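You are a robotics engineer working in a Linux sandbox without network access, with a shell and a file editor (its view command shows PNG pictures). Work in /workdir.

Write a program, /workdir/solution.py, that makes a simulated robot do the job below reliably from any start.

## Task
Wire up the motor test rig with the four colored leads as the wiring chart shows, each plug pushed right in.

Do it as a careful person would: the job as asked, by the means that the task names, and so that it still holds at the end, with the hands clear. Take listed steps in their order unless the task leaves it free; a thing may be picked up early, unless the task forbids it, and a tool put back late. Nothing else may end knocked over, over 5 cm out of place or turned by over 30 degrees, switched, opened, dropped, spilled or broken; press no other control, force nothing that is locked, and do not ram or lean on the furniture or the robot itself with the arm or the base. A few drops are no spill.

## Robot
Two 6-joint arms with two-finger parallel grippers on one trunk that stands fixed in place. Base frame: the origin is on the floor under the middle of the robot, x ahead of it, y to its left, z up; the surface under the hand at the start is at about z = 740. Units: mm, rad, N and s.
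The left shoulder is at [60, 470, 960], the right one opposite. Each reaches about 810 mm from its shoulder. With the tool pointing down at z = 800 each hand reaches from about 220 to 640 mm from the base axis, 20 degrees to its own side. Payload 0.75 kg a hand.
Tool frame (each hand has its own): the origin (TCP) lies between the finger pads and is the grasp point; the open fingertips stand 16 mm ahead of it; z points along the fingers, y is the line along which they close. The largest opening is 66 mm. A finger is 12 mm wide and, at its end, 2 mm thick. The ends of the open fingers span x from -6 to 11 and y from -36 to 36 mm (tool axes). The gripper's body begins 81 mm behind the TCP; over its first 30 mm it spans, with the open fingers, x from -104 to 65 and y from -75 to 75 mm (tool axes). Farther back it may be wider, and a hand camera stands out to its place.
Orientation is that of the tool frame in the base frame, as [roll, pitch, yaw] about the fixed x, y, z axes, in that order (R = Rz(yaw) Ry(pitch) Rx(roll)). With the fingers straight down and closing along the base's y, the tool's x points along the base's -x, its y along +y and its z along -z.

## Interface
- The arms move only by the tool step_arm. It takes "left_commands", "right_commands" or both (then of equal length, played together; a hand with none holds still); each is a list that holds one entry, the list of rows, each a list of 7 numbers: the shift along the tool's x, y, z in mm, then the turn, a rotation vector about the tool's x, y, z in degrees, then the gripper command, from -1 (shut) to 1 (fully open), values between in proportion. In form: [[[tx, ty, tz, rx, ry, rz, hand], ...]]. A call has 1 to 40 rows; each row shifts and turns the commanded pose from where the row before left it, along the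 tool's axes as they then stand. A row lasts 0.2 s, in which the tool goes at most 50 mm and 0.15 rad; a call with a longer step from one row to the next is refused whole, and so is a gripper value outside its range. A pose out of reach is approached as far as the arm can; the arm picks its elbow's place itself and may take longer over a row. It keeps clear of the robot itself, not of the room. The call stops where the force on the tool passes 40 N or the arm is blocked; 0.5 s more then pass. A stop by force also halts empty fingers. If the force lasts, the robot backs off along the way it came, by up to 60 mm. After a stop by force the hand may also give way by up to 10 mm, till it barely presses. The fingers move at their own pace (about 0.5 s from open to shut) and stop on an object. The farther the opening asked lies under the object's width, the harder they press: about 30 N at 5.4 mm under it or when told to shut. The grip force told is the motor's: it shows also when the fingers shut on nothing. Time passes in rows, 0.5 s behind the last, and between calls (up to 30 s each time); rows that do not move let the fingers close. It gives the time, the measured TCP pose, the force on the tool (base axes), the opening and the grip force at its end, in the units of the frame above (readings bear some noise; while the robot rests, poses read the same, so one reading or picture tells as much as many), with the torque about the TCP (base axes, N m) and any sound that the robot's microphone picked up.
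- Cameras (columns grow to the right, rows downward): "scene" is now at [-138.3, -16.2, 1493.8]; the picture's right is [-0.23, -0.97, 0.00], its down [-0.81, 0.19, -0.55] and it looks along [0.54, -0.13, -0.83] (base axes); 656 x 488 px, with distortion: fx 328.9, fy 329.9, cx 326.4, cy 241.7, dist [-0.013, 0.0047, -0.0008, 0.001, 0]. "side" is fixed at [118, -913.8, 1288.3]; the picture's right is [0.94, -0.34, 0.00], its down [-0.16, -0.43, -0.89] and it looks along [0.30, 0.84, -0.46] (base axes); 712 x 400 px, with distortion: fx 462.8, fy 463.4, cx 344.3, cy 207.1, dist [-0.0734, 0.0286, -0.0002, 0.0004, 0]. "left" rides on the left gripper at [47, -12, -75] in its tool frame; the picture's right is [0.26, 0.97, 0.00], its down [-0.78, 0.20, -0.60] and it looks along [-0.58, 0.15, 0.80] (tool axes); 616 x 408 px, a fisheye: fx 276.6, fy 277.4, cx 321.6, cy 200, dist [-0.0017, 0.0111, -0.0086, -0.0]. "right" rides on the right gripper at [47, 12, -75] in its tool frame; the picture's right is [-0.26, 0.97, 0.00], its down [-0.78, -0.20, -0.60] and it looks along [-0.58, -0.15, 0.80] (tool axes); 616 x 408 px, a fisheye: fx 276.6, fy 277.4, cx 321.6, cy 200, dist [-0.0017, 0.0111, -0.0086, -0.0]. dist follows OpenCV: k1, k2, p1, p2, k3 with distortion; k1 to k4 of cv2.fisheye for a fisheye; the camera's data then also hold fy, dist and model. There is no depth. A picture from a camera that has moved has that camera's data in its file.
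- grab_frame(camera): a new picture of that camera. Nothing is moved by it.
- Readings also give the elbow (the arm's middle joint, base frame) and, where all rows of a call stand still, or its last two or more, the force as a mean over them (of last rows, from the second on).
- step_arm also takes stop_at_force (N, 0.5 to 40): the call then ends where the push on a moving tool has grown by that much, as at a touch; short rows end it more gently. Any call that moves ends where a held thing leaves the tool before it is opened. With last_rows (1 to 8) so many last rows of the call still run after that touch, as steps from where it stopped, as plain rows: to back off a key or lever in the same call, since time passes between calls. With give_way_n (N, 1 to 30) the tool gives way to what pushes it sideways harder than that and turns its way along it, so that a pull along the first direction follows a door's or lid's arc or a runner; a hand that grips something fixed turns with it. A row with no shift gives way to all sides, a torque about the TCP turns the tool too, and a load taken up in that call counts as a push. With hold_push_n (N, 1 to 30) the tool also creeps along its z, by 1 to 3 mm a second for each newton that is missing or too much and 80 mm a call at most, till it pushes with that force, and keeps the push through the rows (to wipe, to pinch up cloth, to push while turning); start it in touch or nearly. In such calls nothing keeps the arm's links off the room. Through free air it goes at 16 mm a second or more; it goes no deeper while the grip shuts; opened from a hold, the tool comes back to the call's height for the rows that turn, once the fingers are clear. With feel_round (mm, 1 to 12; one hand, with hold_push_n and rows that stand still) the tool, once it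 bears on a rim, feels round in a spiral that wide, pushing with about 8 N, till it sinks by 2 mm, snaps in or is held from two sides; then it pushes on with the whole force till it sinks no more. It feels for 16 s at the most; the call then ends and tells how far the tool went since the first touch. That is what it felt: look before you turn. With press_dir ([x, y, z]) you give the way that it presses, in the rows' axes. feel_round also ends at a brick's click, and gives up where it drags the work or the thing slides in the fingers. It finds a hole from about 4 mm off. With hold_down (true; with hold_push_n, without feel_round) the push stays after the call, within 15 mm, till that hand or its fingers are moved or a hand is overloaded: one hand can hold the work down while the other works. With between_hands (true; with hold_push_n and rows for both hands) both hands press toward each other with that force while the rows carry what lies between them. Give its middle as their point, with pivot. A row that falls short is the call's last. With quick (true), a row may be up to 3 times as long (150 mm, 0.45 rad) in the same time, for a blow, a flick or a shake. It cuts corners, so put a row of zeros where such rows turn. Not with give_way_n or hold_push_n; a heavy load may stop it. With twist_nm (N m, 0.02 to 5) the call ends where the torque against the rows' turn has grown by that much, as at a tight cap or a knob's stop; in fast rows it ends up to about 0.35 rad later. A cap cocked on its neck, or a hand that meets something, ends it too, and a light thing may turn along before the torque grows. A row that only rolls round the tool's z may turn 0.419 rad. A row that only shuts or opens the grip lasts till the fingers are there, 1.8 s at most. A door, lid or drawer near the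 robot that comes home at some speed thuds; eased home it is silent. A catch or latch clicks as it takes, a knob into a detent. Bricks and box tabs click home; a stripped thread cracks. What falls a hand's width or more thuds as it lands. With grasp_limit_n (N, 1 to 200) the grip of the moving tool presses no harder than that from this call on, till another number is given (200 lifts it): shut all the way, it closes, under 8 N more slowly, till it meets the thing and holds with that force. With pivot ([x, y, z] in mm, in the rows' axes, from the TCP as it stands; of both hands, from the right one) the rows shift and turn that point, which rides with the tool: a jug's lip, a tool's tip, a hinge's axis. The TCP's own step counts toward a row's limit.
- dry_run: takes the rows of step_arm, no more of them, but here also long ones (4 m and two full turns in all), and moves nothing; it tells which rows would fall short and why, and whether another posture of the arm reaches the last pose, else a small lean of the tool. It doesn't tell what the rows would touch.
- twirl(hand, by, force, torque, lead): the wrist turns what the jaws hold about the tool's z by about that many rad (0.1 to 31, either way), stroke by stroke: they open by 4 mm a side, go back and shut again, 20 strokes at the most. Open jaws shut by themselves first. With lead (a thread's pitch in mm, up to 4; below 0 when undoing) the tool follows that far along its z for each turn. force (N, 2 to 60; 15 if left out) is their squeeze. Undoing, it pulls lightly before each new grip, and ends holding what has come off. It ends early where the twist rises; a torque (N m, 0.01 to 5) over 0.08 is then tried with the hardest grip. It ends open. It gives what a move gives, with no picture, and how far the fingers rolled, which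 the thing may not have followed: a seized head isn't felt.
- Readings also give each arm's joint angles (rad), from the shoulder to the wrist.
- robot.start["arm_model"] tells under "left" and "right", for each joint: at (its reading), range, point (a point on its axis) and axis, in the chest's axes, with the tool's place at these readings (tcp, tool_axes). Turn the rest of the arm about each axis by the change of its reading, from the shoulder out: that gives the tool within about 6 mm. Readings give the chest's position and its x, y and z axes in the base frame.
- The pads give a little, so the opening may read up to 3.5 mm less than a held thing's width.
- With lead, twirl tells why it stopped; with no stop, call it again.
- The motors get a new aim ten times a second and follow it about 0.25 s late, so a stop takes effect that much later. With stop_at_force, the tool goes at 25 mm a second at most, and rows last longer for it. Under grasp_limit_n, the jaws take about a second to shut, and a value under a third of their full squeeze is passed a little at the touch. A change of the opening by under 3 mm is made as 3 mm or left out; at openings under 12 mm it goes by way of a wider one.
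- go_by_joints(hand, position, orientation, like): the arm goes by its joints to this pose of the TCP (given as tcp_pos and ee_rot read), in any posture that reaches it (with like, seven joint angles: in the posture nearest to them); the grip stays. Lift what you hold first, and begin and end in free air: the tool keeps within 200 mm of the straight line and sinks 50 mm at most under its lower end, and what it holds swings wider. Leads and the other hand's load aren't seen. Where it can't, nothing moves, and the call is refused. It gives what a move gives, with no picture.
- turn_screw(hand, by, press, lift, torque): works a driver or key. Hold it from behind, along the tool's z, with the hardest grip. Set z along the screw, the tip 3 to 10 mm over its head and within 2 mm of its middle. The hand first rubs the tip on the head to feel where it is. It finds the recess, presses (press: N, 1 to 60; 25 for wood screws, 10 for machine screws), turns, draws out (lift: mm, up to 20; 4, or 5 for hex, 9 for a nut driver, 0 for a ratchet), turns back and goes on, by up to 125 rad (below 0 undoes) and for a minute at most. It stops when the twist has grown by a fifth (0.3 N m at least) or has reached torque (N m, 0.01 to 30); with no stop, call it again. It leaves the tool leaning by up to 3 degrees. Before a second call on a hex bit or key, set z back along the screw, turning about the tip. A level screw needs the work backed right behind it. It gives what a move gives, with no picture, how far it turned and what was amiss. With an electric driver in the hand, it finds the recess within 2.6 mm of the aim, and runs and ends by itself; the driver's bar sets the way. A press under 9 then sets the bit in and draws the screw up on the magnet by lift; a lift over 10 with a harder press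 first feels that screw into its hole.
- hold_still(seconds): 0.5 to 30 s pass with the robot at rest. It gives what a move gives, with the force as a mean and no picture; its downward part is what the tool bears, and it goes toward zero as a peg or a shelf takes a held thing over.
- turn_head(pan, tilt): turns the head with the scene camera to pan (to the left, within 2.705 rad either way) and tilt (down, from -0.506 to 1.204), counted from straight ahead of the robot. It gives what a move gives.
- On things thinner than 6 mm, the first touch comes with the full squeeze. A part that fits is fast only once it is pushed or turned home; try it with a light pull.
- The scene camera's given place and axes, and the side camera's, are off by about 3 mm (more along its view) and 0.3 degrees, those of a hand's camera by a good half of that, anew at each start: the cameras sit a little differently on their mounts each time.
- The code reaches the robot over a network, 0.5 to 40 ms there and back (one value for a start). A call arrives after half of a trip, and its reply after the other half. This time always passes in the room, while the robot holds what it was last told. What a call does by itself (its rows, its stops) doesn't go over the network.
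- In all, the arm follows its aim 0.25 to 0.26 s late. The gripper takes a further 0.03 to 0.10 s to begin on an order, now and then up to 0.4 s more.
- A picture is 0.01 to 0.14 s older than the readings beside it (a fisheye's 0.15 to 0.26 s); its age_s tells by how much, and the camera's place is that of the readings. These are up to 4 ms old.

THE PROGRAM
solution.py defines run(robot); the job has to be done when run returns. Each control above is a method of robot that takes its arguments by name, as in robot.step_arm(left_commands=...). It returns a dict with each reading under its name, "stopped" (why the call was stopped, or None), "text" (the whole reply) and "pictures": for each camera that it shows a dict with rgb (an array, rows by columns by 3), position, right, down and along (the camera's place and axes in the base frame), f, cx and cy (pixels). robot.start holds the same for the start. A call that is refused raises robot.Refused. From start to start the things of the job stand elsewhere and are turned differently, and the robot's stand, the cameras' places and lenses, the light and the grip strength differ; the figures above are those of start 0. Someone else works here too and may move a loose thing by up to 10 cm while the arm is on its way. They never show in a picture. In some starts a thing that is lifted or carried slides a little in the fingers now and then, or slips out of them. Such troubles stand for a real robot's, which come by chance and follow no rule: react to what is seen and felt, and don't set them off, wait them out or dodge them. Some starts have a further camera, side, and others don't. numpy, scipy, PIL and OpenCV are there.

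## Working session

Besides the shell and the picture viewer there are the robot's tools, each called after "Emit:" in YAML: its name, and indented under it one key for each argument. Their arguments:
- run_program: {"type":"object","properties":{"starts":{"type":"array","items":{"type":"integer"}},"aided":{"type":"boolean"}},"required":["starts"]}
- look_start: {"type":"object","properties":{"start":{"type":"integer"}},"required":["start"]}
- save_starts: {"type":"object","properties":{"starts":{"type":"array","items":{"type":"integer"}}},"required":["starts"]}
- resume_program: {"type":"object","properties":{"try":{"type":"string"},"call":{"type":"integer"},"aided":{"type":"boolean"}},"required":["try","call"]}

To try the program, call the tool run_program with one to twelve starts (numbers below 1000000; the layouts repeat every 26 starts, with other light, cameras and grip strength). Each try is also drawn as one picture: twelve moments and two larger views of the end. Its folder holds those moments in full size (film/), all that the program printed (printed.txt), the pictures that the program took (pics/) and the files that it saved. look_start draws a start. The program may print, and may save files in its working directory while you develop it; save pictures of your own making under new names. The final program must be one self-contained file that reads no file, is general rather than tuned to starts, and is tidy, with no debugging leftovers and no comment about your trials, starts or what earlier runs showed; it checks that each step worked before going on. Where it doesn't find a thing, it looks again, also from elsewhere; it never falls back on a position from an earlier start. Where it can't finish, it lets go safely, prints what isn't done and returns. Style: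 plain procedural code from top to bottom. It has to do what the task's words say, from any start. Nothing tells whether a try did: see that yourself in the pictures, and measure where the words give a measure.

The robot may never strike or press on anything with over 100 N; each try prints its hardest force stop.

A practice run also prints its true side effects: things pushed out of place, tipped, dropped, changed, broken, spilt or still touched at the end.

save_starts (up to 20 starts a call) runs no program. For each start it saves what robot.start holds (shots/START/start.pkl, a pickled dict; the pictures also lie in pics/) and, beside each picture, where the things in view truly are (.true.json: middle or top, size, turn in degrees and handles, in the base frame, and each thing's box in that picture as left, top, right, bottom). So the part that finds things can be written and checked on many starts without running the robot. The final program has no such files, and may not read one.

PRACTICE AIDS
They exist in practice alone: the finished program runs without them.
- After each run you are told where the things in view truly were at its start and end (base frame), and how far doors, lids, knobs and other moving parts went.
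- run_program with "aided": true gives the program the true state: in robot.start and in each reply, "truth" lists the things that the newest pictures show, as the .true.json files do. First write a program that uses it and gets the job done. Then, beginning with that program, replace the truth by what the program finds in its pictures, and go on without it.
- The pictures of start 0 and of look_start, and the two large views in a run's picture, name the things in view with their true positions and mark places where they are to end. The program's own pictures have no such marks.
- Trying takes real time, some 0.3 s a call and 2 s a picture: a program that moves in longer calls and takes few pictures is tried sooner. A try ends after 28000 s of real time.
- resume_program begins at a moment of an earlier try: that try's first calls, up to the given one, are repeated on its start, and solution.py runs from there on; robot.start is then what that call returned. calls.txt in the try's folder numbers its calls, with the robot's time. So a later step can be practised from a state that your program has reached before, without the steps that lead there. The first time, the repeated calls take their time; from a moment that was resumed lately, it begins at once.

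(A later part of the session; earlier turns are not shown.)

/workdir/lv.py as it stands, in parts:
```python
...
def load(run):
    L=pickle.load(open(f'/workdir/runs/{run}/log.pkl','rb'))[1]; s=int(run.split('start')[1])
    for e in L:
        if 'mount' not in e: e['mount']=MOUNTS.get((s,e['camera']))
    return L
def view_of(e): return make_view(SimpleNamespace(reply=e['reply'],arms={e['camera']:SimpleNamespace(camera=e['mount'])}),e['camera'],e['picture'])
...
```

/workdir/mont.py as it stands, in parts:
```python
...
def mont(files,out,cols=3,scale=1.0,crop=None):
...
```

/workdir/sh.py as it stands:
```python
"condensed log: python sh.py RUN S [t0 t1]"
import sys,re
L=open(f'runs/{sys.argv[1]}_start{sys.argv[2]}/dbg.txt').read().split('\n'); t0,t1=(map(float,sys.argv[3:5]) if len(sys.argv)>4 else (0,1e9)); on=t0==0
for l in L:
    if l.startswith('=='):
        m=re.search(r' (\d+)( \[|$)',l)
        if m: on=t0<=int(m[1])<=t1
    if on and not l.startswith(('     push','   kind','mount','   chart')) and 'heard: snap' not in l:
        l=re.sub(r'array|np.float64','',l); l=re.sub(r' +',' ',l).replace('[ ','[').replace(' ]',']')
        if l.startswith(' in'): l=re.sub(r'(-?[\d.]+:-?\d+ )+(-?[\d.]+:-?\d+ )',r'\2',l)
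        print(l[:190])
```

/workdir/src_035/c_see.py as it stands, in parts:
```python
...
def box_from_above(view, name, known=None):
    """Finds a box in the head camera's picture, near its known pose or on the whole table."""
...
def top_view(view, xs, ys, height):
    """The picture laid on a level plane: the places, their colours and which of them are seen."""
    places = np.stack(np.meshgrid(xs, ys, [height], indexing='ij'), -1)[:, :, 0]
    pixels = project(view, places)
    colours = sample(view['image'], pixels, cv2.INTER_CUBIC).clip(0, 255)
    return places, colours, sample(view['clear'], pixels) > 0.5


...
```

View /workdir/v/a.png

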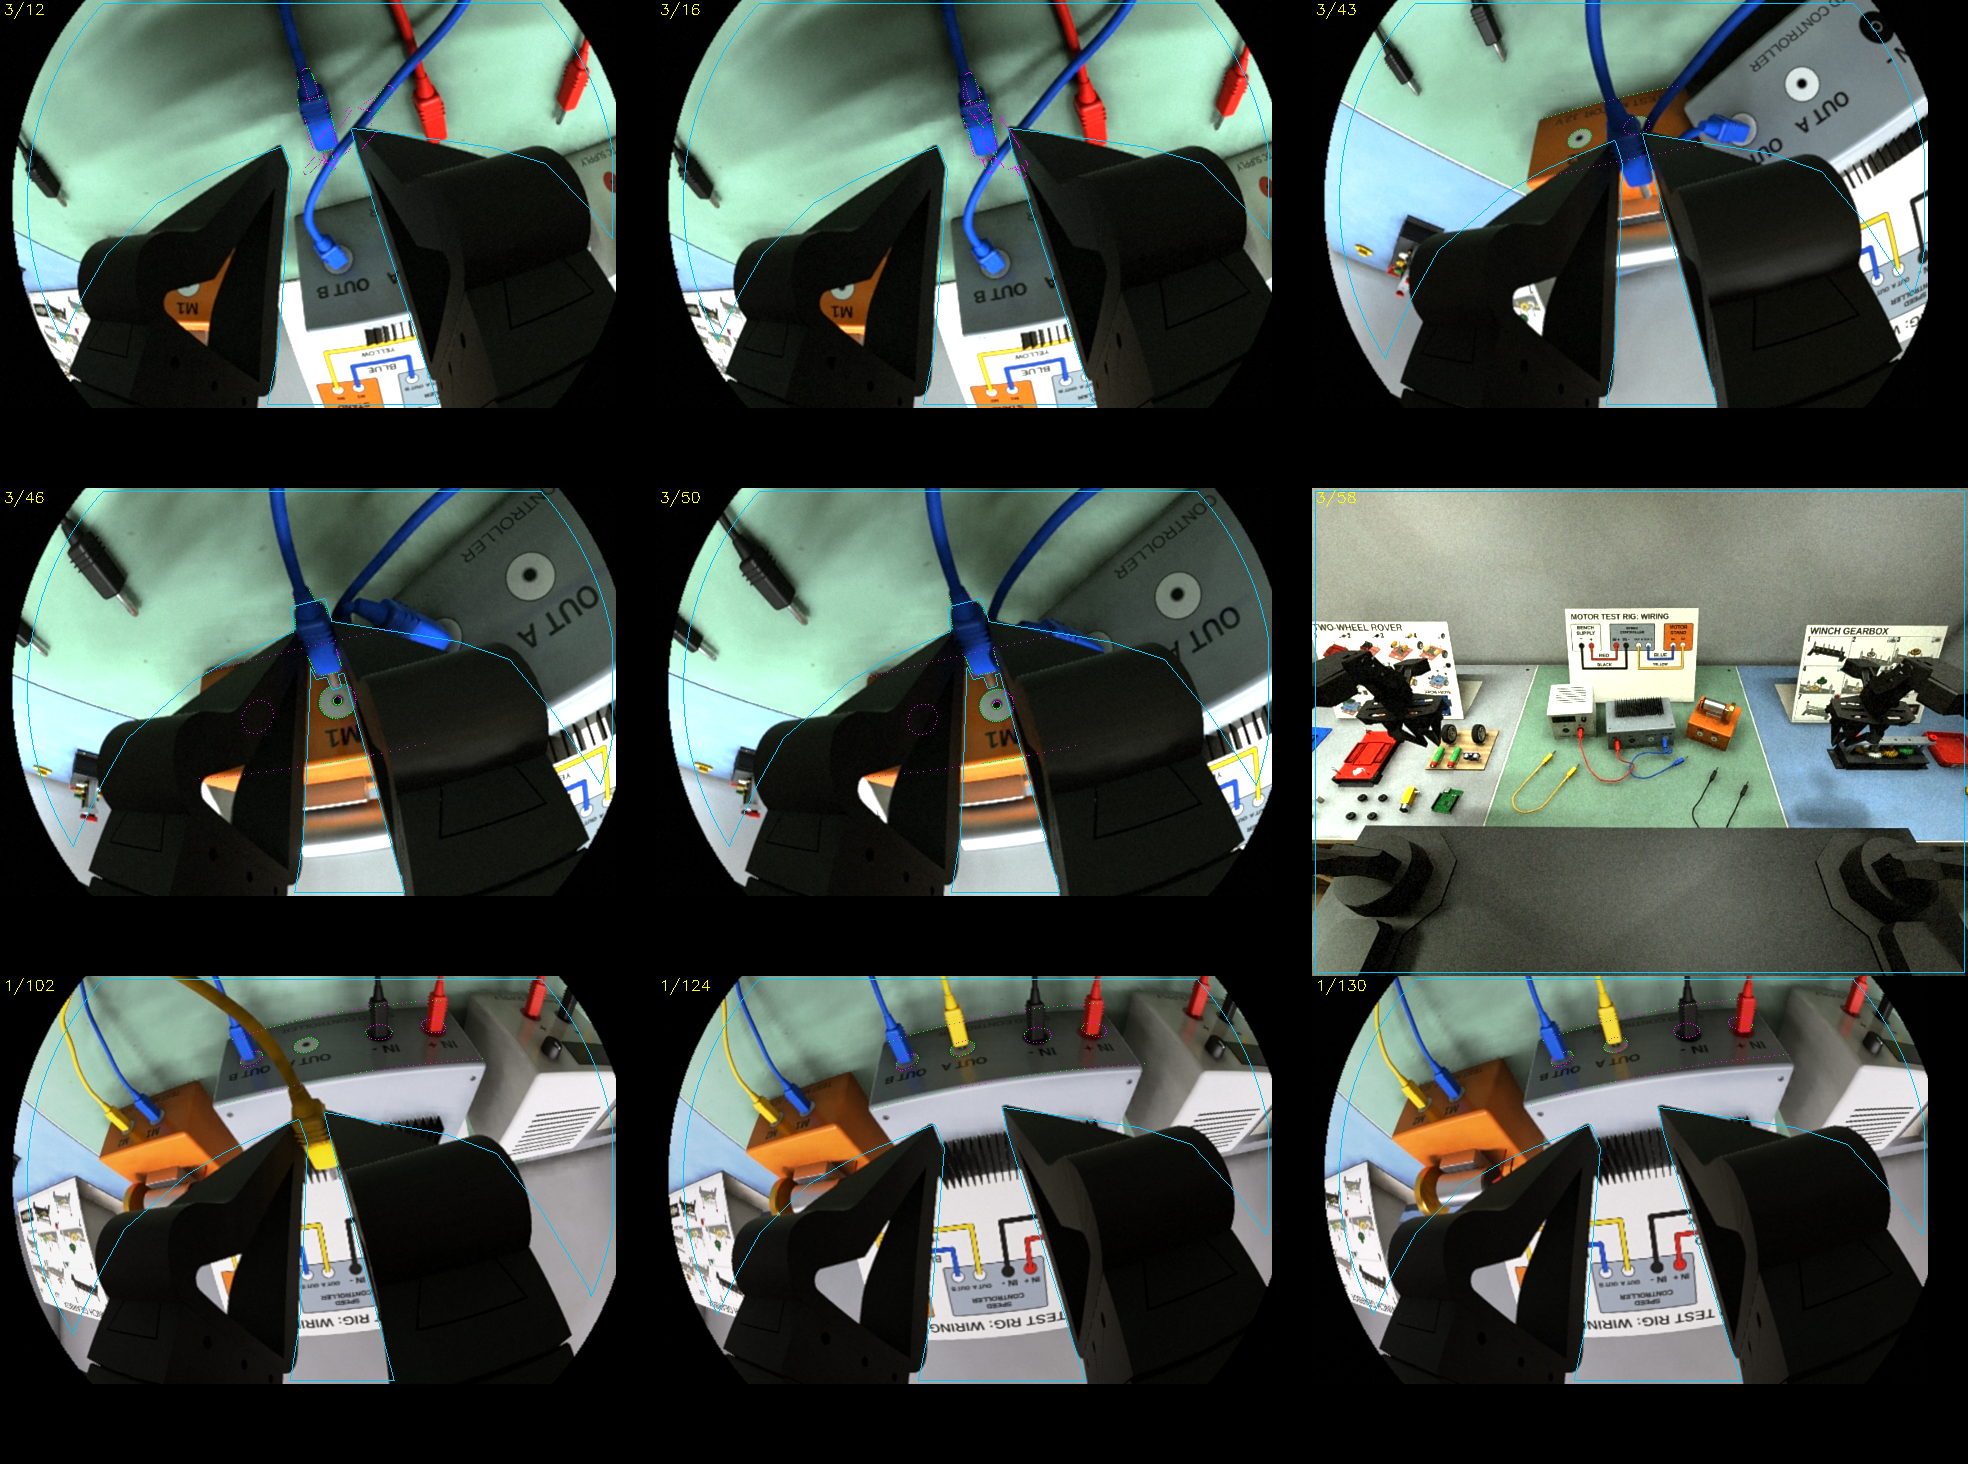

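```bash
cd /workdir
python sh.py 035 4 200 2000 | grep -v "table\|socket moved\|down\| in \["; echo =========6; python sh.py 035 6 100 2000 | grep -v "table\|down"
```

```text
== red 256 [(([410., 52.]), -10, 1.13), (([386., -34.]), -10, 1.12)]
 plan left [410. 52. 745.5] -10 tilt 0.62 False + 0 1.9
 grip 9.9 32.7 [-0.9 0.9 -1.2] [-1.1 1.3 -0.2] [-0.9 2.1 0.8]
 box + [6.7 15.5 2.] [4.3 -1. -2.5] 0.86
 box + [18.4 4.9 2.] [4.6 -1.6 2.1] 0.91
 check + gap 4.8 0.98
RESULT doubt +
 box supply [503.3 95.5 740.] -3 0.82
== inspect ('supply', '+') 352
 box + [7.8 17.3 3.5] [4.7 -1.4 -1.7] 0.92
 check + gap 4.8 1.0
 again [1.6 -6.7 -6.6] 0.2
 box + [7.8 14.4 3.6] [4.6 -1.7 -1.8] 0.93
 check + gap 5.0 0.98
RESULT doubt +
== inspect ('supply', '+') 371
 box + [8.2 17.2 3.5] [4.7 -1.5 -1.8] 0.96
 check + gap 4.9 1.0
 again [-1.2 -7.5 -6.8] 0.25
 box + [7.9 14.8 3.9] [4.6 -1.7 -1.8] 0.9
 check + gap 5.0 1.0
RESULT doubt +
== inspect ('supply', '+') 387
 box + [8. 16.9 3.7] [4.7 -1.6 -1.9] 0.92
 check + gap 4.9 1.0
 again [5.3 -7.6 -8.4] 0.25
 box + [8.1 14.8 3.4] [4.6 -1.6 -1.9] 0.91
 check + gap 5.1 1.0
RESULT doubt +
== inspect ('supply', '+') 403
 box + [8.1 16.6 3.6] [4.7 -1.5 -1.8] 0.93
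 check + gap 5.0 1.0
 again [-1.8 -6.3 -6.1] 0.22
 box + [8. 14.6 3.7] [4.6 -1.6 -1.9] 0.92
 check + gap 5.0 0.98
RESULT doubt +
== inspect ('supply', '+') 419
 box + [8.2 17.4 3.2] [4.7 -1.4 -2.] 0.94
 check + gap 4.9 1.0
 again [-0.5 -8.4 1.3] 0.31
 box + [7.4 14.9 3.6] [4.6 -1.7 -2.1] 0.89
 check + gap 0.0 1.0
RESULT in +
== red 459 [(([390., -34.]), -30, 1.15)]
 plan left [390. -34. 745.5] -30 tilt 0.45 False IN+ -0.3 1.8
 grip 10.0 32.8 [0.7 -3.1 1.8] [-0.6 -2. 2.8] [-2.4 4.5 2.2]
 box IN+ [8.8 16. -0.2] [4.5 -3.1 -1.7] 0.87
 hold 0.6 70 [2.4 -0.5 3.7] [-2.7 -0.6 22.1] 0.55
 box IN+ [6.7 15.4 -0.6] [1.9 -1.2 -2.3] 0.44
 box IN+ [8.2 15.1 -3.4] [4.2 -3. -2.4] 0.81
 check IN+ gap 0.2 1.0
RESULT in IN+
== black 572 [(([372., -330.]), 30, 1.21), (([412., -410.]), 30, 1.2)]
 plan right [372. -330. 745.5] 30 tilt 0.12 False - (([270. , 0. , 745.5]), 30) 4.4
 grip 9.8 32.9 [0.4 0. -0.2] [-0.4 -0.3 0.8] [-2.7 -0.2 7.6]
RESULT relay
== black 614 [(([326., -276.]), -40, 1.16), (([620., 16.]), 0, 1.11)]
 plan right [326. -276. 745.5] -40 tilt 0.25 False - (([350. , -60. , 745.5]), -30) 4.0
 grip 9.9 32.9 [-0.9 0.7 -0.6] [-1.3 1.2 0.4] [-0.9 -1.6 1.7]
RESULT relay
== black 657 [(([364., -64.]), 10, 1.16), (([276., -4.]), 40, 1.15)]
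 plan right [364. -64. 745.5] 10 tilt 0.45 False IN- 0 3.5
 grip 9.8 33.2 [-0.6 0.2 0.2] [-1.4 0.7 1.2] [-0.5 -0.7 3.]
 box IN- [-3.3 12.2 1.] [1.1 -1.7 0.2] 0.82
 box IN- [4.5 23.5 6.7] [2.5 -1. -1.6] 0.51
 check IN- gap 4.5 0.74
RESULT doubt IN-
 box controller [509.9 -87.9 740.] -1 0.82
== inspect ('controller', 'IN-') 758
 box IN- [-4.2 12.3 0.8] [1.1 -1.7 0.2] 0.87
 check IN- gap 6.3 0.89
 again [-1. -0.9 -0.6] 1.0
 box IN- [-1.9 12. 0.5] [0.8 -2.1 -0.7] 0.83
 check IN- gap 3.5 0.61
RESULT in IN-
== black 800 [(([532., 20.]), -180, 1.2)]
RESULT no approach
== yellow 803 [(([362., 106.]), 20, 1.16), (([326., 186.]), 30, 1.13)]
 plan right [362. 106. 745.5] 20 tilt 0.55 False M2 0 3.1
 grip 9.8 32.7 [0.9 1.2 0.5] [-0.7 1.2 1.5] [-4. -12.4 2.3]
 box M2 [-5.5 11. 3.6] [-0.1 0. -0.4] 0.74
 box M2 [-1.4 8.7 2.2] [0.4 0.3 1.1] 0.78
 check M2 gap 2.4 1.0
RESULT in M2
 box motor [519. -283.6 740.] -13 0.91
== yellow 890 [(([318., 514.]), 0, 0.5)]
 plan left [318. 514. 745.5] 0 tilt 0 False OUT A (([310. , -40. , 745.5]), 90) 8.4
 plan left [276.3 504.4 745.5] 176 tilt 0 True OUT A (([310. , -40. , 745.5]), 90) 10.6
RESULT no approach
== black 901 [(([534., 20.]), -180, 1.2)]
RESULT no approach
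Not done: supply -, controller OUT A

=========6
== blue 142 [(([448., -184.]), -10, 1.14)]
 plan right [448. -184. 745.5] -10 tilt 0.45 False M1 0 0.5
 grip 9.9 26.8 [0.2 0.3 1.1] [-0.1 0.6 2.1] [-3.6 -3.5 2.3]
 box M1 [2.2 6.7 6.] [-0.9 -1.1 -0.8] 0.71
RESULT not in False
== yellow 172 [(([420., 140.]), 0, 1.15), (([420., 50.]), 0, 1.14)]
 plan right [420. 50. 745.5] 0 tilt 0.55 False M2 0 3.2
 grip 9.9 26.8 [0. -0.8 -1.1] [1.2 -0.6 -0.1] [1.3 5.8 6.]
 box M2 [4. 7.9 5.] [-0.8 -0.7 -0.9] 0.84
 socket moved [20.8 0.8 -5.3] 0.46 tip [-30.7 -0.5 29.7] 0.89 5.6 at [-72.8 9.1 2.1]
 socket moved [0.9 1.3 -2.6] 1.0 tip [-30.8 -0.5 29.7] 0.79 0.5 at [-70.6 11.3 2.6]
 socket moved [-3.6 0.4 -0.4] 0.86 tip [-30.8 -0.5 29.7] 0.97 1.1 at [-18. 5.8 0.5]
 socket moved [0. -0. -0.1] 0.99 tip [-30.8 -0.5 29.7] 0.96 0.7 at [-6.6 0.5 0.9]
 in [0. 0.3] [-3.3 -1.8 1.4] 4.8:-12 [4.8 0. 0.1] T [5.7 0.6 0.] y0 p0 box[591 -274]-21
 box M2 [7.7 -2.2 5.8] [-1.1 -1.1 3.1] 0.71
 check M2 gap 5.4 1.0
RESULT doubt M2
 box motor [527.4 -266.3 740.] -17 0.89
== inspect ('motor', 'M2') 270
 box M2 [0.9 5.5 7.9] [-1. -1.3 -0.3] 0.69
 check M2 gap 5.4 0.96
 again [0.4 2.6 -5.] 0.67
 box M2 [6.6 4.4 2.4] [-1. 0.1 0.3] 0.67
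 check M2 gap 1.5 1.0
RESULT in M2
== red 306 [(([446., -38.]), 10, 1.11), (([456., -132.]), 0, 0.98)]
 plan right [456. -132. 745.5] 0 tilt 0.25 False IN+ (([390. , 0. , 745.5]), 0) 5.5
 grip 9.9 26.6 [-0.1 -0.6 -1.2] [-0.2 -0.9 -0.2] [0. 0.7 2.4]
RESULT relay
== red 364 [(([408., -12.]), 10, 1.18), (([444., -30.]), 10, 0.78)]
 plan right [444. -30. 745.5] 10 tilt 0.4 False IN+ (([410. , 40. , 745.5]), 30) 6.1
 grip 10.1 26.9 [3.7 -1. 1.6] [-2.4 -2.1 2.6] [1. 0.7 6.5]
RESULT not taken
== blue 401 [(([430., -174.]), -60, 1.14)]
 plan right [430. -174. 745.5] -60 tilt 0.45 False M1 0 0.5
 grip 9.9 27.1 [-1.5 -1.6 -0.1] [-1.7 -2.1 0.9] [-3.8 -4.2 4.3]
 box M1 [4.6 5.7 1.6] [-0.7 -1.8 -0.3] 0.76
 socket moved [-1.2 4.1 1.5] 1.0 tip [-29.3 -0.4 29.1] 0.8 3.3 at [-69.2 8.6 -0.7]
 socket moved [1.5 -1.1 -1.9] 0.78 tip [-29.3 -0.4 29.1] 0.89 1.2 at [-24.1 4.3 1.6]
 socket moved [-4.1 0.6 1.2] 0.94 tip [-29.3 -0.4 29.1] 0.96 0.9 at [-3.5 -1.3 -1.5]
 in [0. 0.3] [-2.1 -0.4 -0.2] 1.3:-6 [1.3 2.4 -0.4] T [0.4 2.4 1.] y-1 p2 box[593 -281]-16
 socket moved [0.4 -0.2 -0.] 0.93 tip [-29.3 -0.4 29.1] 0.91 1.9 at [-8.2 1. 1.4]
 in [0. 0.9] [-2.8 0.5 1.4] 7.2:-6 [7.2 0.2 -1.5] T [6.4 0.4 0.] y0 p2 box[593 -281]-16
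 box M1 [17.7 10.3 2.8] [-0.4 -0.2 -2.7] 0.77
 check M1 gap 8.0 1.0
RESULT doubt M1
 box motor [541.3 -267.1 740.] -19 0.9
== inspect ('motor', 'M1') 506
 box M1 [2.6 5.9 5.6] [-0.6 -0.7 -0.5] 0.69
 check M1 gap 7.8 1.0
 again [-1. 2.2 -3.] 0.96
 box M1 [3.8 6.1 3.8] [-0.5 -0.6 -0.4] 0.7
 check M1 gap 2.4 1.0
RESULT in M1
== black 544 [(([454., -328.]), 0, 1.23), (([454., -236.]), 0, 1.11)]
 plan right [454. -328. 745.5] 0 tilt 0.4 False - (([410. , 0. , 745.5]), 0) 8.2
 grip 9.9 27.4 [-0.5 0.4 -0.5] [-0.7 1.5 0.5] [-1. -1.5 3.3]
RESULT relay
== black 585 [(([410., 0.]), 40, 1.24), (([446., -220.]), -20, 0.95)]
 plan right [410. 0. 745.5] 40 tilt 0.4 False - (([410. , 60. , 745.5]), 30) 5.0
 grip 9.9 27.4 [1.9 2.8 2.6] [0.3 1.7 3.6] [0.1 -0.2 1.8]
RESULT relay
== black 630 [(([408., 56.]), 50, 1.22), (([444., -220.]), -30, 1.11)]
 plan left [408. 56. 745.5] 50 tilt 0.35 False - -0.15 2.3
 grip 9.9 26.6 [0.2 -0.1 -0.2] [-1.1 1.7 0.8] [0.2 -1.5 6.6]
 box - [4. 4.3 -0.4] [0.8 -0.8 -0.8] 0.69
 socket moved [-2.2 -4.3 1.4] 0.93 tip [-32.4 -0.5 22.3] 0.76 5.4 at [-70.2 -8.9 1.1]
 socket moved [-0.4 2.2 -1.] 0.96 tip [-32.4 -0.5 22.3] 0.78 0.0 at [-21.8 -6. 0.7]
 socket moved [0.2 -0. -0.4] 1.0 tip [-32.4 -0.5 22.3] 0.75 0.0 at [-8.1 0.2 0.6]
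 in [0. 0.3] [-2.6 0.6 0.8] -0.2:-7 [-0.2 -0.7 0.5] T [2.2 -0.4 -0.5] y1 p1 box[618 136]2
 socket moved [-0.3 -0.1 0.2] 1.0 tip [-32.4 -0.5 22.3] 0.77 0.2 at [-7. -0.9 2.2]
 in [0. 0.9] [-4.1 0.2 0.5] 4.9:-7 [4.9 -0.2 0.7] T [6.2 -0.6 0.5] y1 p1 box[618 136]2
 box - [3.8 4.4 -0.4] [0.9 -0.6 -1.1] 0.8
 check - gap -0.1 0.62
RESULT in -
== black 724 [(([222., 40.]), -80, 0.71)]
 plan left [222. 40. 745.5] -80 tilt 0.35 False IN- -0.45 5.0
 plan right [221.4 32.6 745.5] 95 tilt 0.45 False IN- 0.15 4.3
RESULT no approach
== yellow 744 [(([360., -10.]), 100, 0.98)]
 plan right [360. -10. 745.5] 100 tilt 0.45 False OUT A 0 3.5
 grip 11.7 27.0 [1.9 1.6 1.6] [0.8 -1.3 2.6] [-3.7 -3.8 1.4]
 box OUT A [4.9 4.7 3.1] [-0.5 -1. -1.] 0.53
 ! right 782 ['stopped in row 1 (right hand): the force on the tool passed its limit at 73 N (the readings are from after the stop); the commanded pose is now the measured one']
RESULT not in True
Not done: supply +, controller IN+, controller IN-, controller OUT A
```

```bash
cd /workdir && cat > sv.py <<'EOF'
"survey crops: python sv.py RUN S [first last]"
from lv import *
L=load(f'{sys.argv[1]}_start{sys.argv[2]}'); ims=[]
S=[(i,e) for i,e in enumerate(L) if e['tag'][0]=='survey']
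if len(sys.argv)>3: S=[x for x in S if float(sys.argv[3])<=x[1]['reply']['t']<=float(sys.argv[4])]
y0=None
for i,e in S[:16]:
    v=view_of(e)
    if y0 is None: y0=box_from_above(v,'controller')[0][1]
    places,col,seen=top_view(v,np.arange(660,130,-1.6),np.arange(y0+390,y0-390,-1.6),745.5)
    im=np.ascontiguousarray(np.clip(col*min(2.2,190/np.percentile(col,85)),0,255).astype(np.uint8)); cv2.putText(im,f"{i} t{e['reply']['t']:.0f}",(3,14),0,.5,(255,255,0),1); ims.append(im)
mont(ims,'/workdir/v/a.png',4)
EOF
python sv.py 035 4 550 2000 && cp v/a.png v/b.png && python sv.py 035 6
```

```text
(no output)
```

View /workdir/v/b.png

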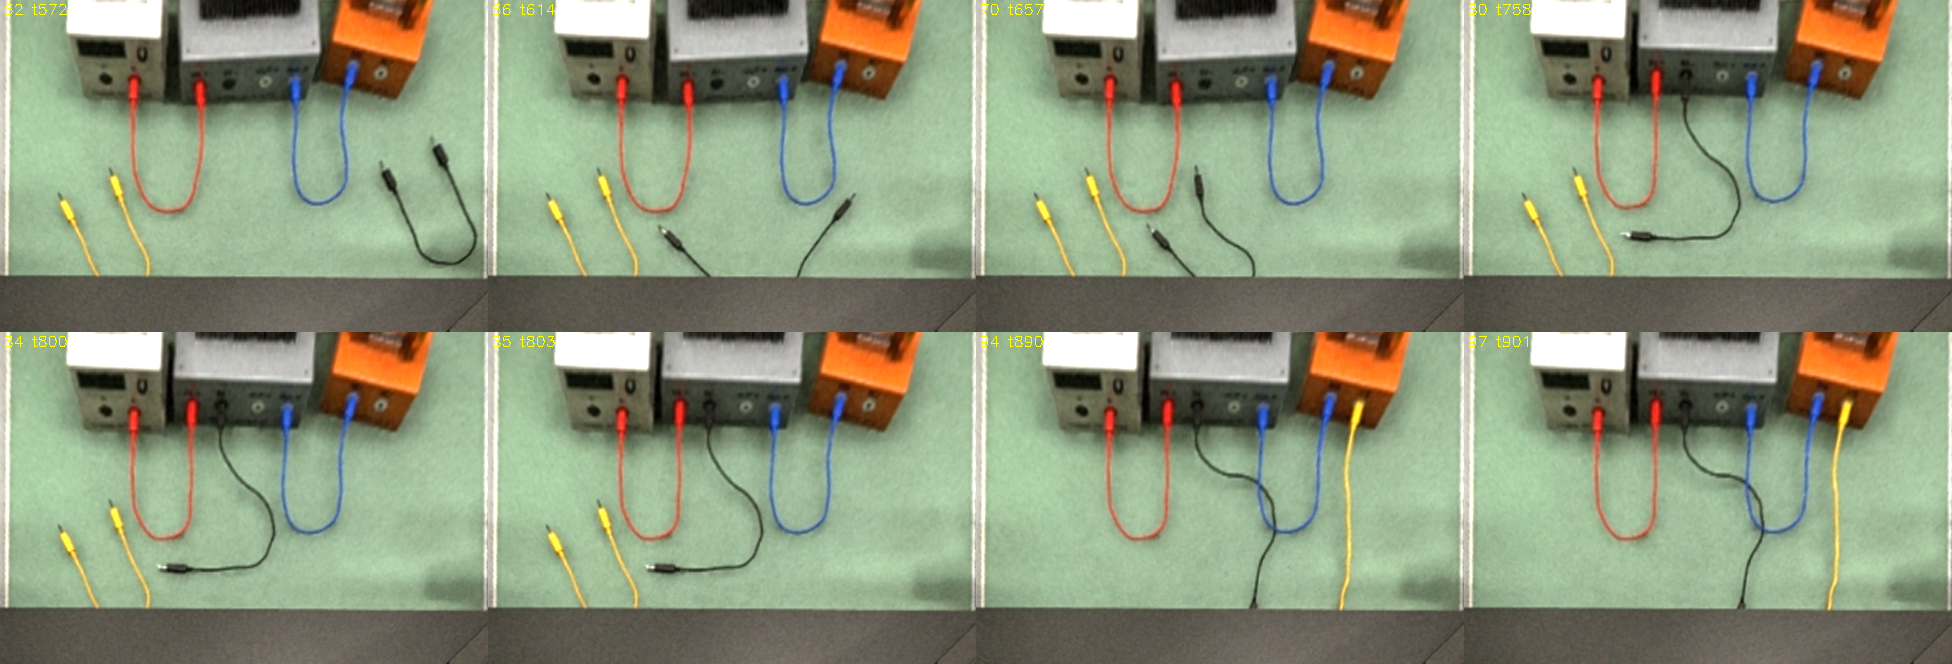

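View /workdir/v/a.png

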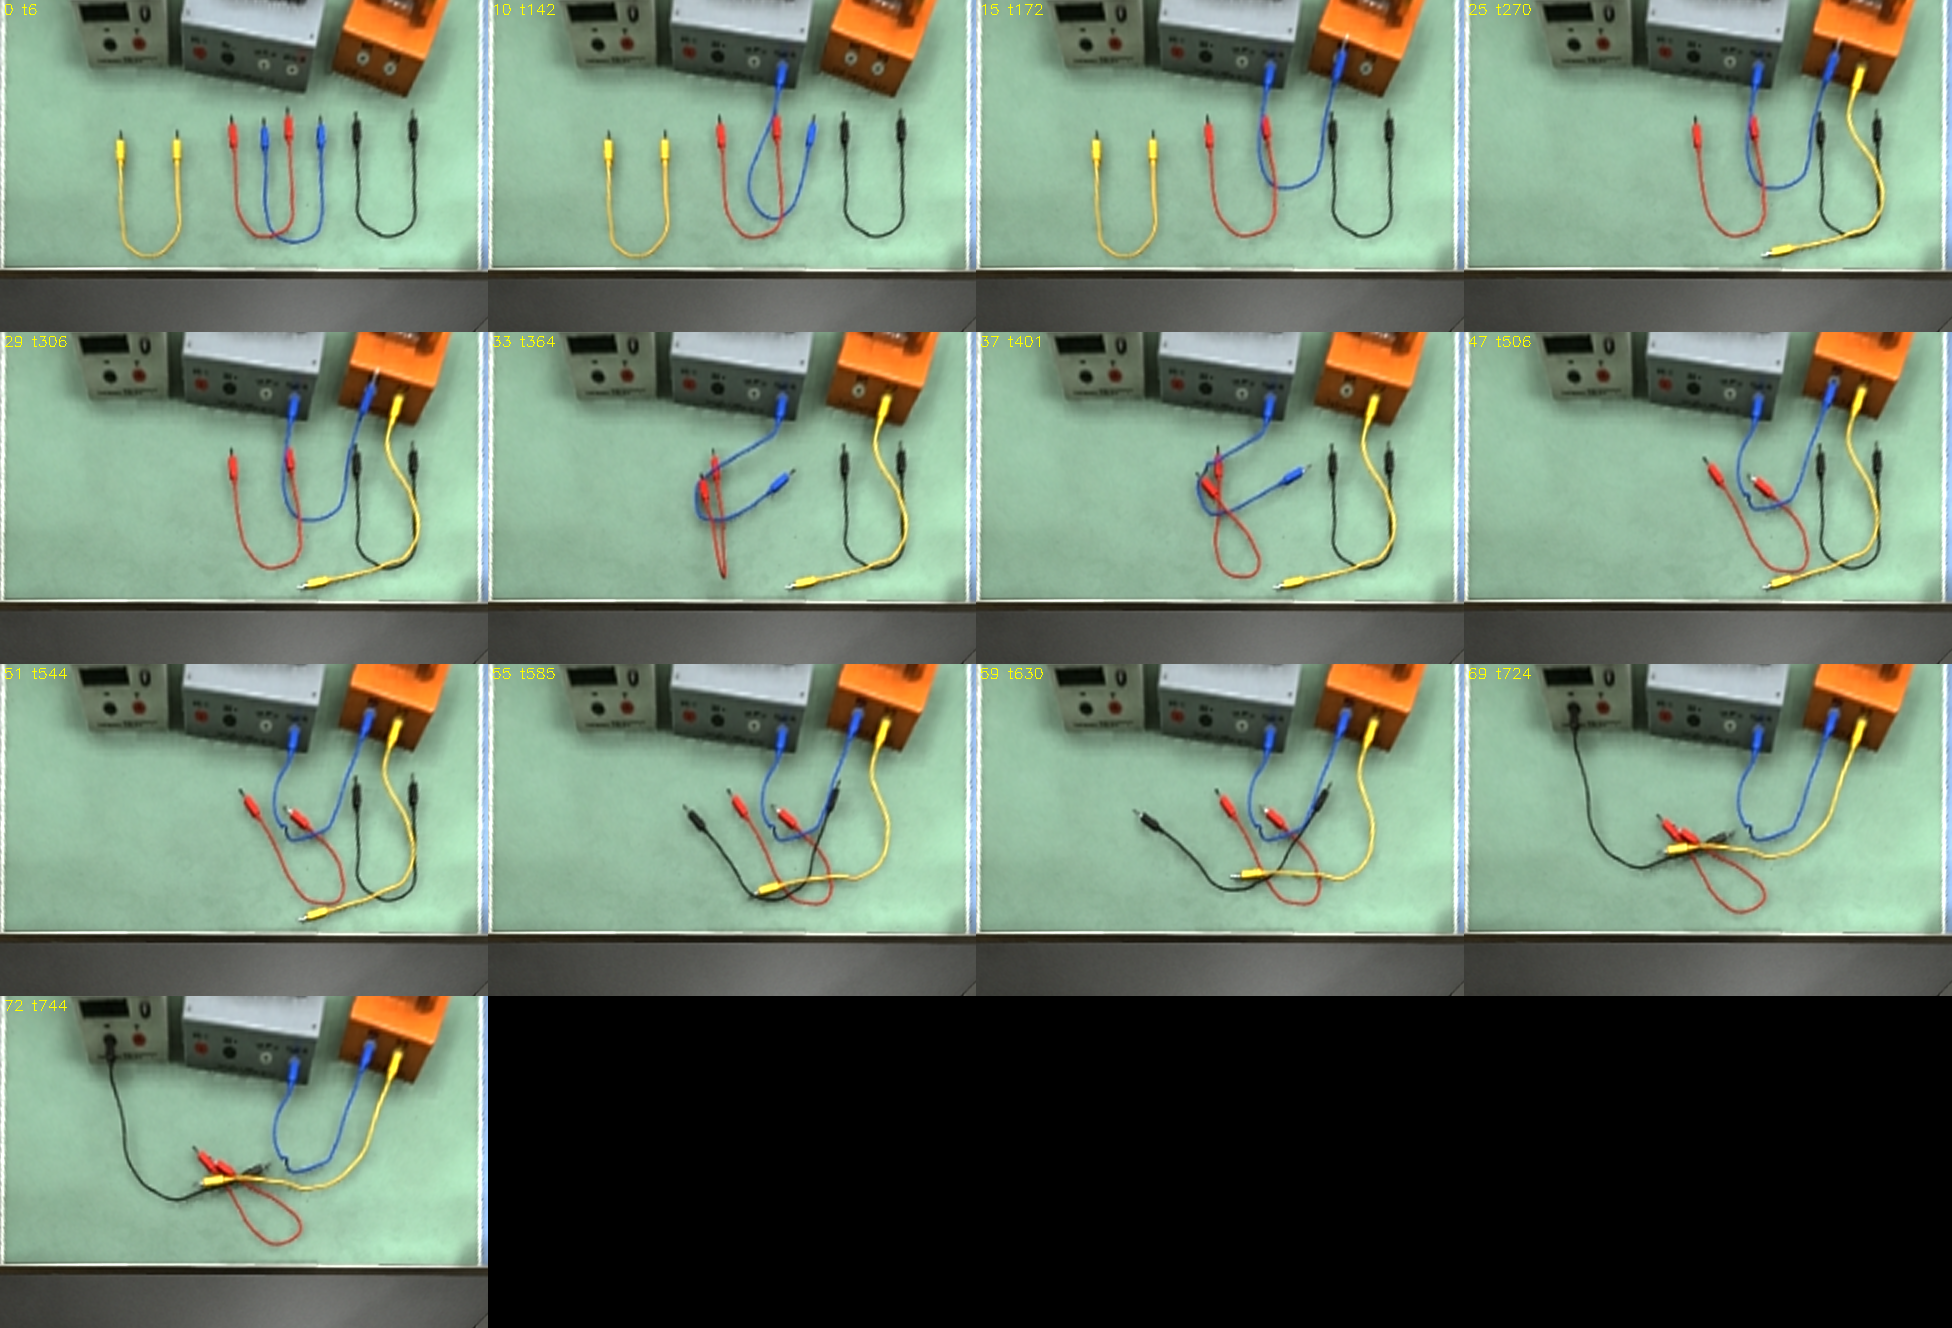

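```bash
cd /workdir
python sh.py 035 21 0 330 | grep -v "table\|down\|socket moved"; python sh.py 035 21 900 2000 | grep -v "table\|down\|socket moved"; python sv.py 035 21
```

```text
 box supply [535.8 145.9 740.] 17 0.88
 box controller [562.8 -59.6 740.] 3 0.92
 box motor [530.7 -259. 740.] -22 1.0
== red 6 [(([446., 64.]), 10, 1.11), (([468., -24.]), 10, 1.11)]
 plan right [468. -24. 745.5] 10 tilt 0.4 False IN+ (([410. , 0. , 745.5]), 0) 7.0
 grip 9.9 23.6 [0.5 0.4 0.7] [2.5 0.8 1.7] [-0.5 -0.2 -1.]
RESULT relay
== red 62 [(([420., -4.]), 0, 1.16), (([444., 62.]), 0, 1.11)]
 plan left [444. 62. 745.5] 0 tilt 0.62 False + 0 1.9
 grip 9.9 24.0 [1.6 -0.2 1.2] [0. -0.2 2.2] [0.1 -0.6 -0.6]
 box + [-11.8 -6.1 -0.1] [-1.8 0.1 1.1] 0.73
 in [0. 0.3] [-2.6 -0.5 1.7] 4.5:-5 [4.5 -0.5 0.1] T [4. -0.3 0.] y0 p0 box[585 158]16
 box + [-11.7 -5.8 -0.2] [-1.6 0.3 1.2] 0.87
 check + gap 0.5 0.96
RESULT in +
== red 148 [(([430., -18.]), -20, 1.16)]
 plan left [430. -18. 745.5] -20 tilt 0.45 False IN+ -0.3 2.9
 grip 9.9 23.4 [0.9 -0.8 0.4] [0. 0.2 1.4] [-0.3 0.8 2.8]
 box IN+ [-9.8 -5.4 1.2] [-1.4 -1.5 1.9] 0.81
 in [0. 0.3] [-4.3 0.1 0.1] 5.6:-6 [5.6 -0.3 -0.3] T [5.6 -0.7 0.] y-1 p2 box[621 -59]3
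 hold 1.7 57 [1.4 1. 1.1] [2.2 1.2 23.4] 0.55
 box IN+ [-9.2 -5.6 0.8] [-1.2 -0.1 1.8] 0.75
 check IN+ gap 1.6 0.98
RESULT in IN+
== blue 252 [(([426., -98.]), 10, 1.16), (([446., -186.]), 10, 1.15)]
 plan right [446. -186. 745.5] 10 tilt 0.45 False M1 0 1.0
 grip 9.9 23.8 [0.1 -0.3 -0.3] [0. 0. 0.7] [0.8 1. 2.1]
 box M1 [0.7 0.8 4.2] [-1.1 -3.4 0.3] 0.95
 in [0. 0.3] [-3.3 0.3 0.4] 3.2:-5 [3.2 0.2 -1.4] T [1.7 0.2 1.6] y-1 p3 box[585 -284]-22
 box M1 [-0.5 1.9 5.7] [-0.3 -3.2 0.5] 0.84
 check M1 gap 1.5 0.98
RESULT in M1
== black 953 [(([438., -360.]), 20, 1.24), (([396., -280.]), 20, 1.14)]
 plan right [396. -280. 745.5] 20 tilt 0.12 False - (([350. , 20. , 745.5]), 30) 4.5
 grip 10.2 23.8 [0.1 -0.2 -0.5] [0.2 0.5 0.5] [-2.9 -1.2 2.7]
RESULT relay
== black 998 [(([360., 22.]), 30, 1.19), (([376., -228.]), -40, 1.14)]
 plan left [360. 22. 745.5] 30 tilt 0.45 False - 0 0.7
 grip 9.9 24.3 [-0.5 -0.3 0.4] [1.9 5.9 1.4] [3.6 -8.3 -0.7]
 box - [-12.4 -5.6 -0.1] [-1.2 1.4 1.6] 0.65
 in [0. 0.3] [-3.9 -0.1 1.2] 2.5:-5 [2.5 -1.8 0.1] T [5. -0.4 0.] y1 p2 box[586 158]16
 box - [-11. -5.1 0.] [-1.4 0.2 1.6] 0.71
 check - gap -2.0 0.47
RESULT in -
== black 1081 [(([332., -20.]), -110, 1.23)]
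 plan left [332. -20. 745.5] -110 tilt 0.4 False IN- (([390. , -40. , 745.5]), -30) 7.8
 grip 9.9 24.3 [0.8 1.1 0.5] [-1. -3.3 1.5] [-4.8 6.2 1.5]
RESULT relay
== black 1131 [(([406., -38.]), -50, 1.21)]
 plan left [406. -38. 745.5] -50 tilt 0.4 False IN- (([350. , -20. , 745.5]), -30) 7.8
 grip 9.9 24.0 [0.5 -0.4 1.2] [1.1 -1.1 2.2] [1.6 -2.7 3.1]
RESULT relay
== black 1172 [(([360., -18.]), -60, 1.23)]
 plan left [360. -18. 745.5] -60 tilt 0.4 False IN- (([410. , -40. , 745.5]), -30) 8.1
 grip 9.9 23.7 [0.4 -0.7 0.4] [0.9 -1.2 1.4] [-4.3 6.6 2.5]
RESULT relay
== black 1215 [(([422., -38.]), -40, 1.19)]
 plan right [422. -38. 745.5] -40 tilt 0.45 False IN- 0 6.0
 grip 10.2 24.0 [2.1 -1. 0.7] [4.5 -3.9 1.7] [-3.5 -8.9 2.4]
 box IN- [-7.6 0.8 6.3] [0.1 -2.7 1.3] 0.58
 in [0. 0.3] [-3.5 -0.3 0.5] 1.9:-19 [1.9 0.4 -1.1] T [0.8 -0.2 -1.] y1 p2 box[643 -67]15
 in [0. 0.9] [-3.7 -0. -2.2] 8.8:-5 [8.8 -0.2 -1.] T [8.1 -0.6 0.] y0 p2 box[643 -67]15
 box IN- [6.3 5.6 3.5] [-1.7 -3.2 -2.7] 0.75
 check IN- gap 7.5 0.89
RESULT doubt IN-
 ! right 1325 ['stopped in row 4 (right hand): the force on the tool passed its limit at 40 N (the readings are from after the stop); the commanded pose is now the measured one']
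 box supply [538. 133.3 740.] 22 0.8
 box controller [572.8 -82.7 740.] 13 0.43
 ! right 1335 ['stopped in row 6 (right hand): the force on the tool passed its limit at 40 N (the readings are from after the stop); the commanded pose is now the measured one']
 box supply [506. 24.2 740.] 44 0.74
 box controller [490.1 7.3 740.] 42 0.4
 box supply [507.2 24.4 740.] 44 0.73
 box controller [491.1 7.1 740.] 44 0.43
 box supply [506.5 24.4 740.] 44 0.76
 box controller [490.6 7.6 740.] 44 0.44
 box supply [506.2 24.3 740.] 44 0.74
 box controller [488.5 12.4 740.] 41 0.44
 box supply [507.2 24.4 740.] 44 0.73
 box controller [489.7 6.5 740.] 45 0.4
 box supply [506.5 24.5 740.] 44 0.72
 box controller [491.8 7. 740.] 41 0.39
 box supply [505.9 24.2 740.] 44 0.74
 box controller [488.9 10.6 740.] 39 0.37
 box supply [507.1 24.5 740.] 44 0.74
 box controller [491.9 6.7 740.] 44 0.45
 box supply [506.4 24.5 740.] 43 0.73
 box controller [490.7 7.9 740.] 42 0.41
 box supply [505.9 24.3 740.] 44 0.74
 box controller [491. 7. 740.] 42 0.45
 box supply [507.3 24.4 740.] 44 0.7
 box controller [491. 6.5 740.] 44 0.43
 box supply [506.7 24.6 740.] 44 0.76
 box controller [488.4 9.4 740.] 41 0.44
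 box supply [505.9 24.3 740.] 44 0.75
 box controller [490.6 6.7 740.] 41 0.41
 box supply [507.3 24.4 740.] 44 0.7
 box controller [490.3 6.4 740.] 45 0.41
 box supply [506.6 24.4 740.] 44 0.74
 box controller [489.6 6.4 740.] 41 0.42
 box supply [506.2 24.3 740.] 44 0.72
 box controller [657. 50.5 740.] 8 0.47
 box supply [507.1 24.5 740.] 44 0.73
 box controller [490.6 6.4 740.] 46 0.44
 box supply [506.4 24.4 740.] 44 0.74
 box controller [490.7 7.5 740.] 42 0.42
 box supply [506.1 24.2 740.] 44 0.74
 box controller [489.7 7.9 740.] 41 0.36
 box supply [507. 24.4 740.] 44 0.7
 box controller [490.5 6.7 740.] 46 0.45
 box supply [506.5 24.4 740.] 44 0.75
 box controller [490.8 8.3 740.] 44 0.42
Not done: controller IN-
```

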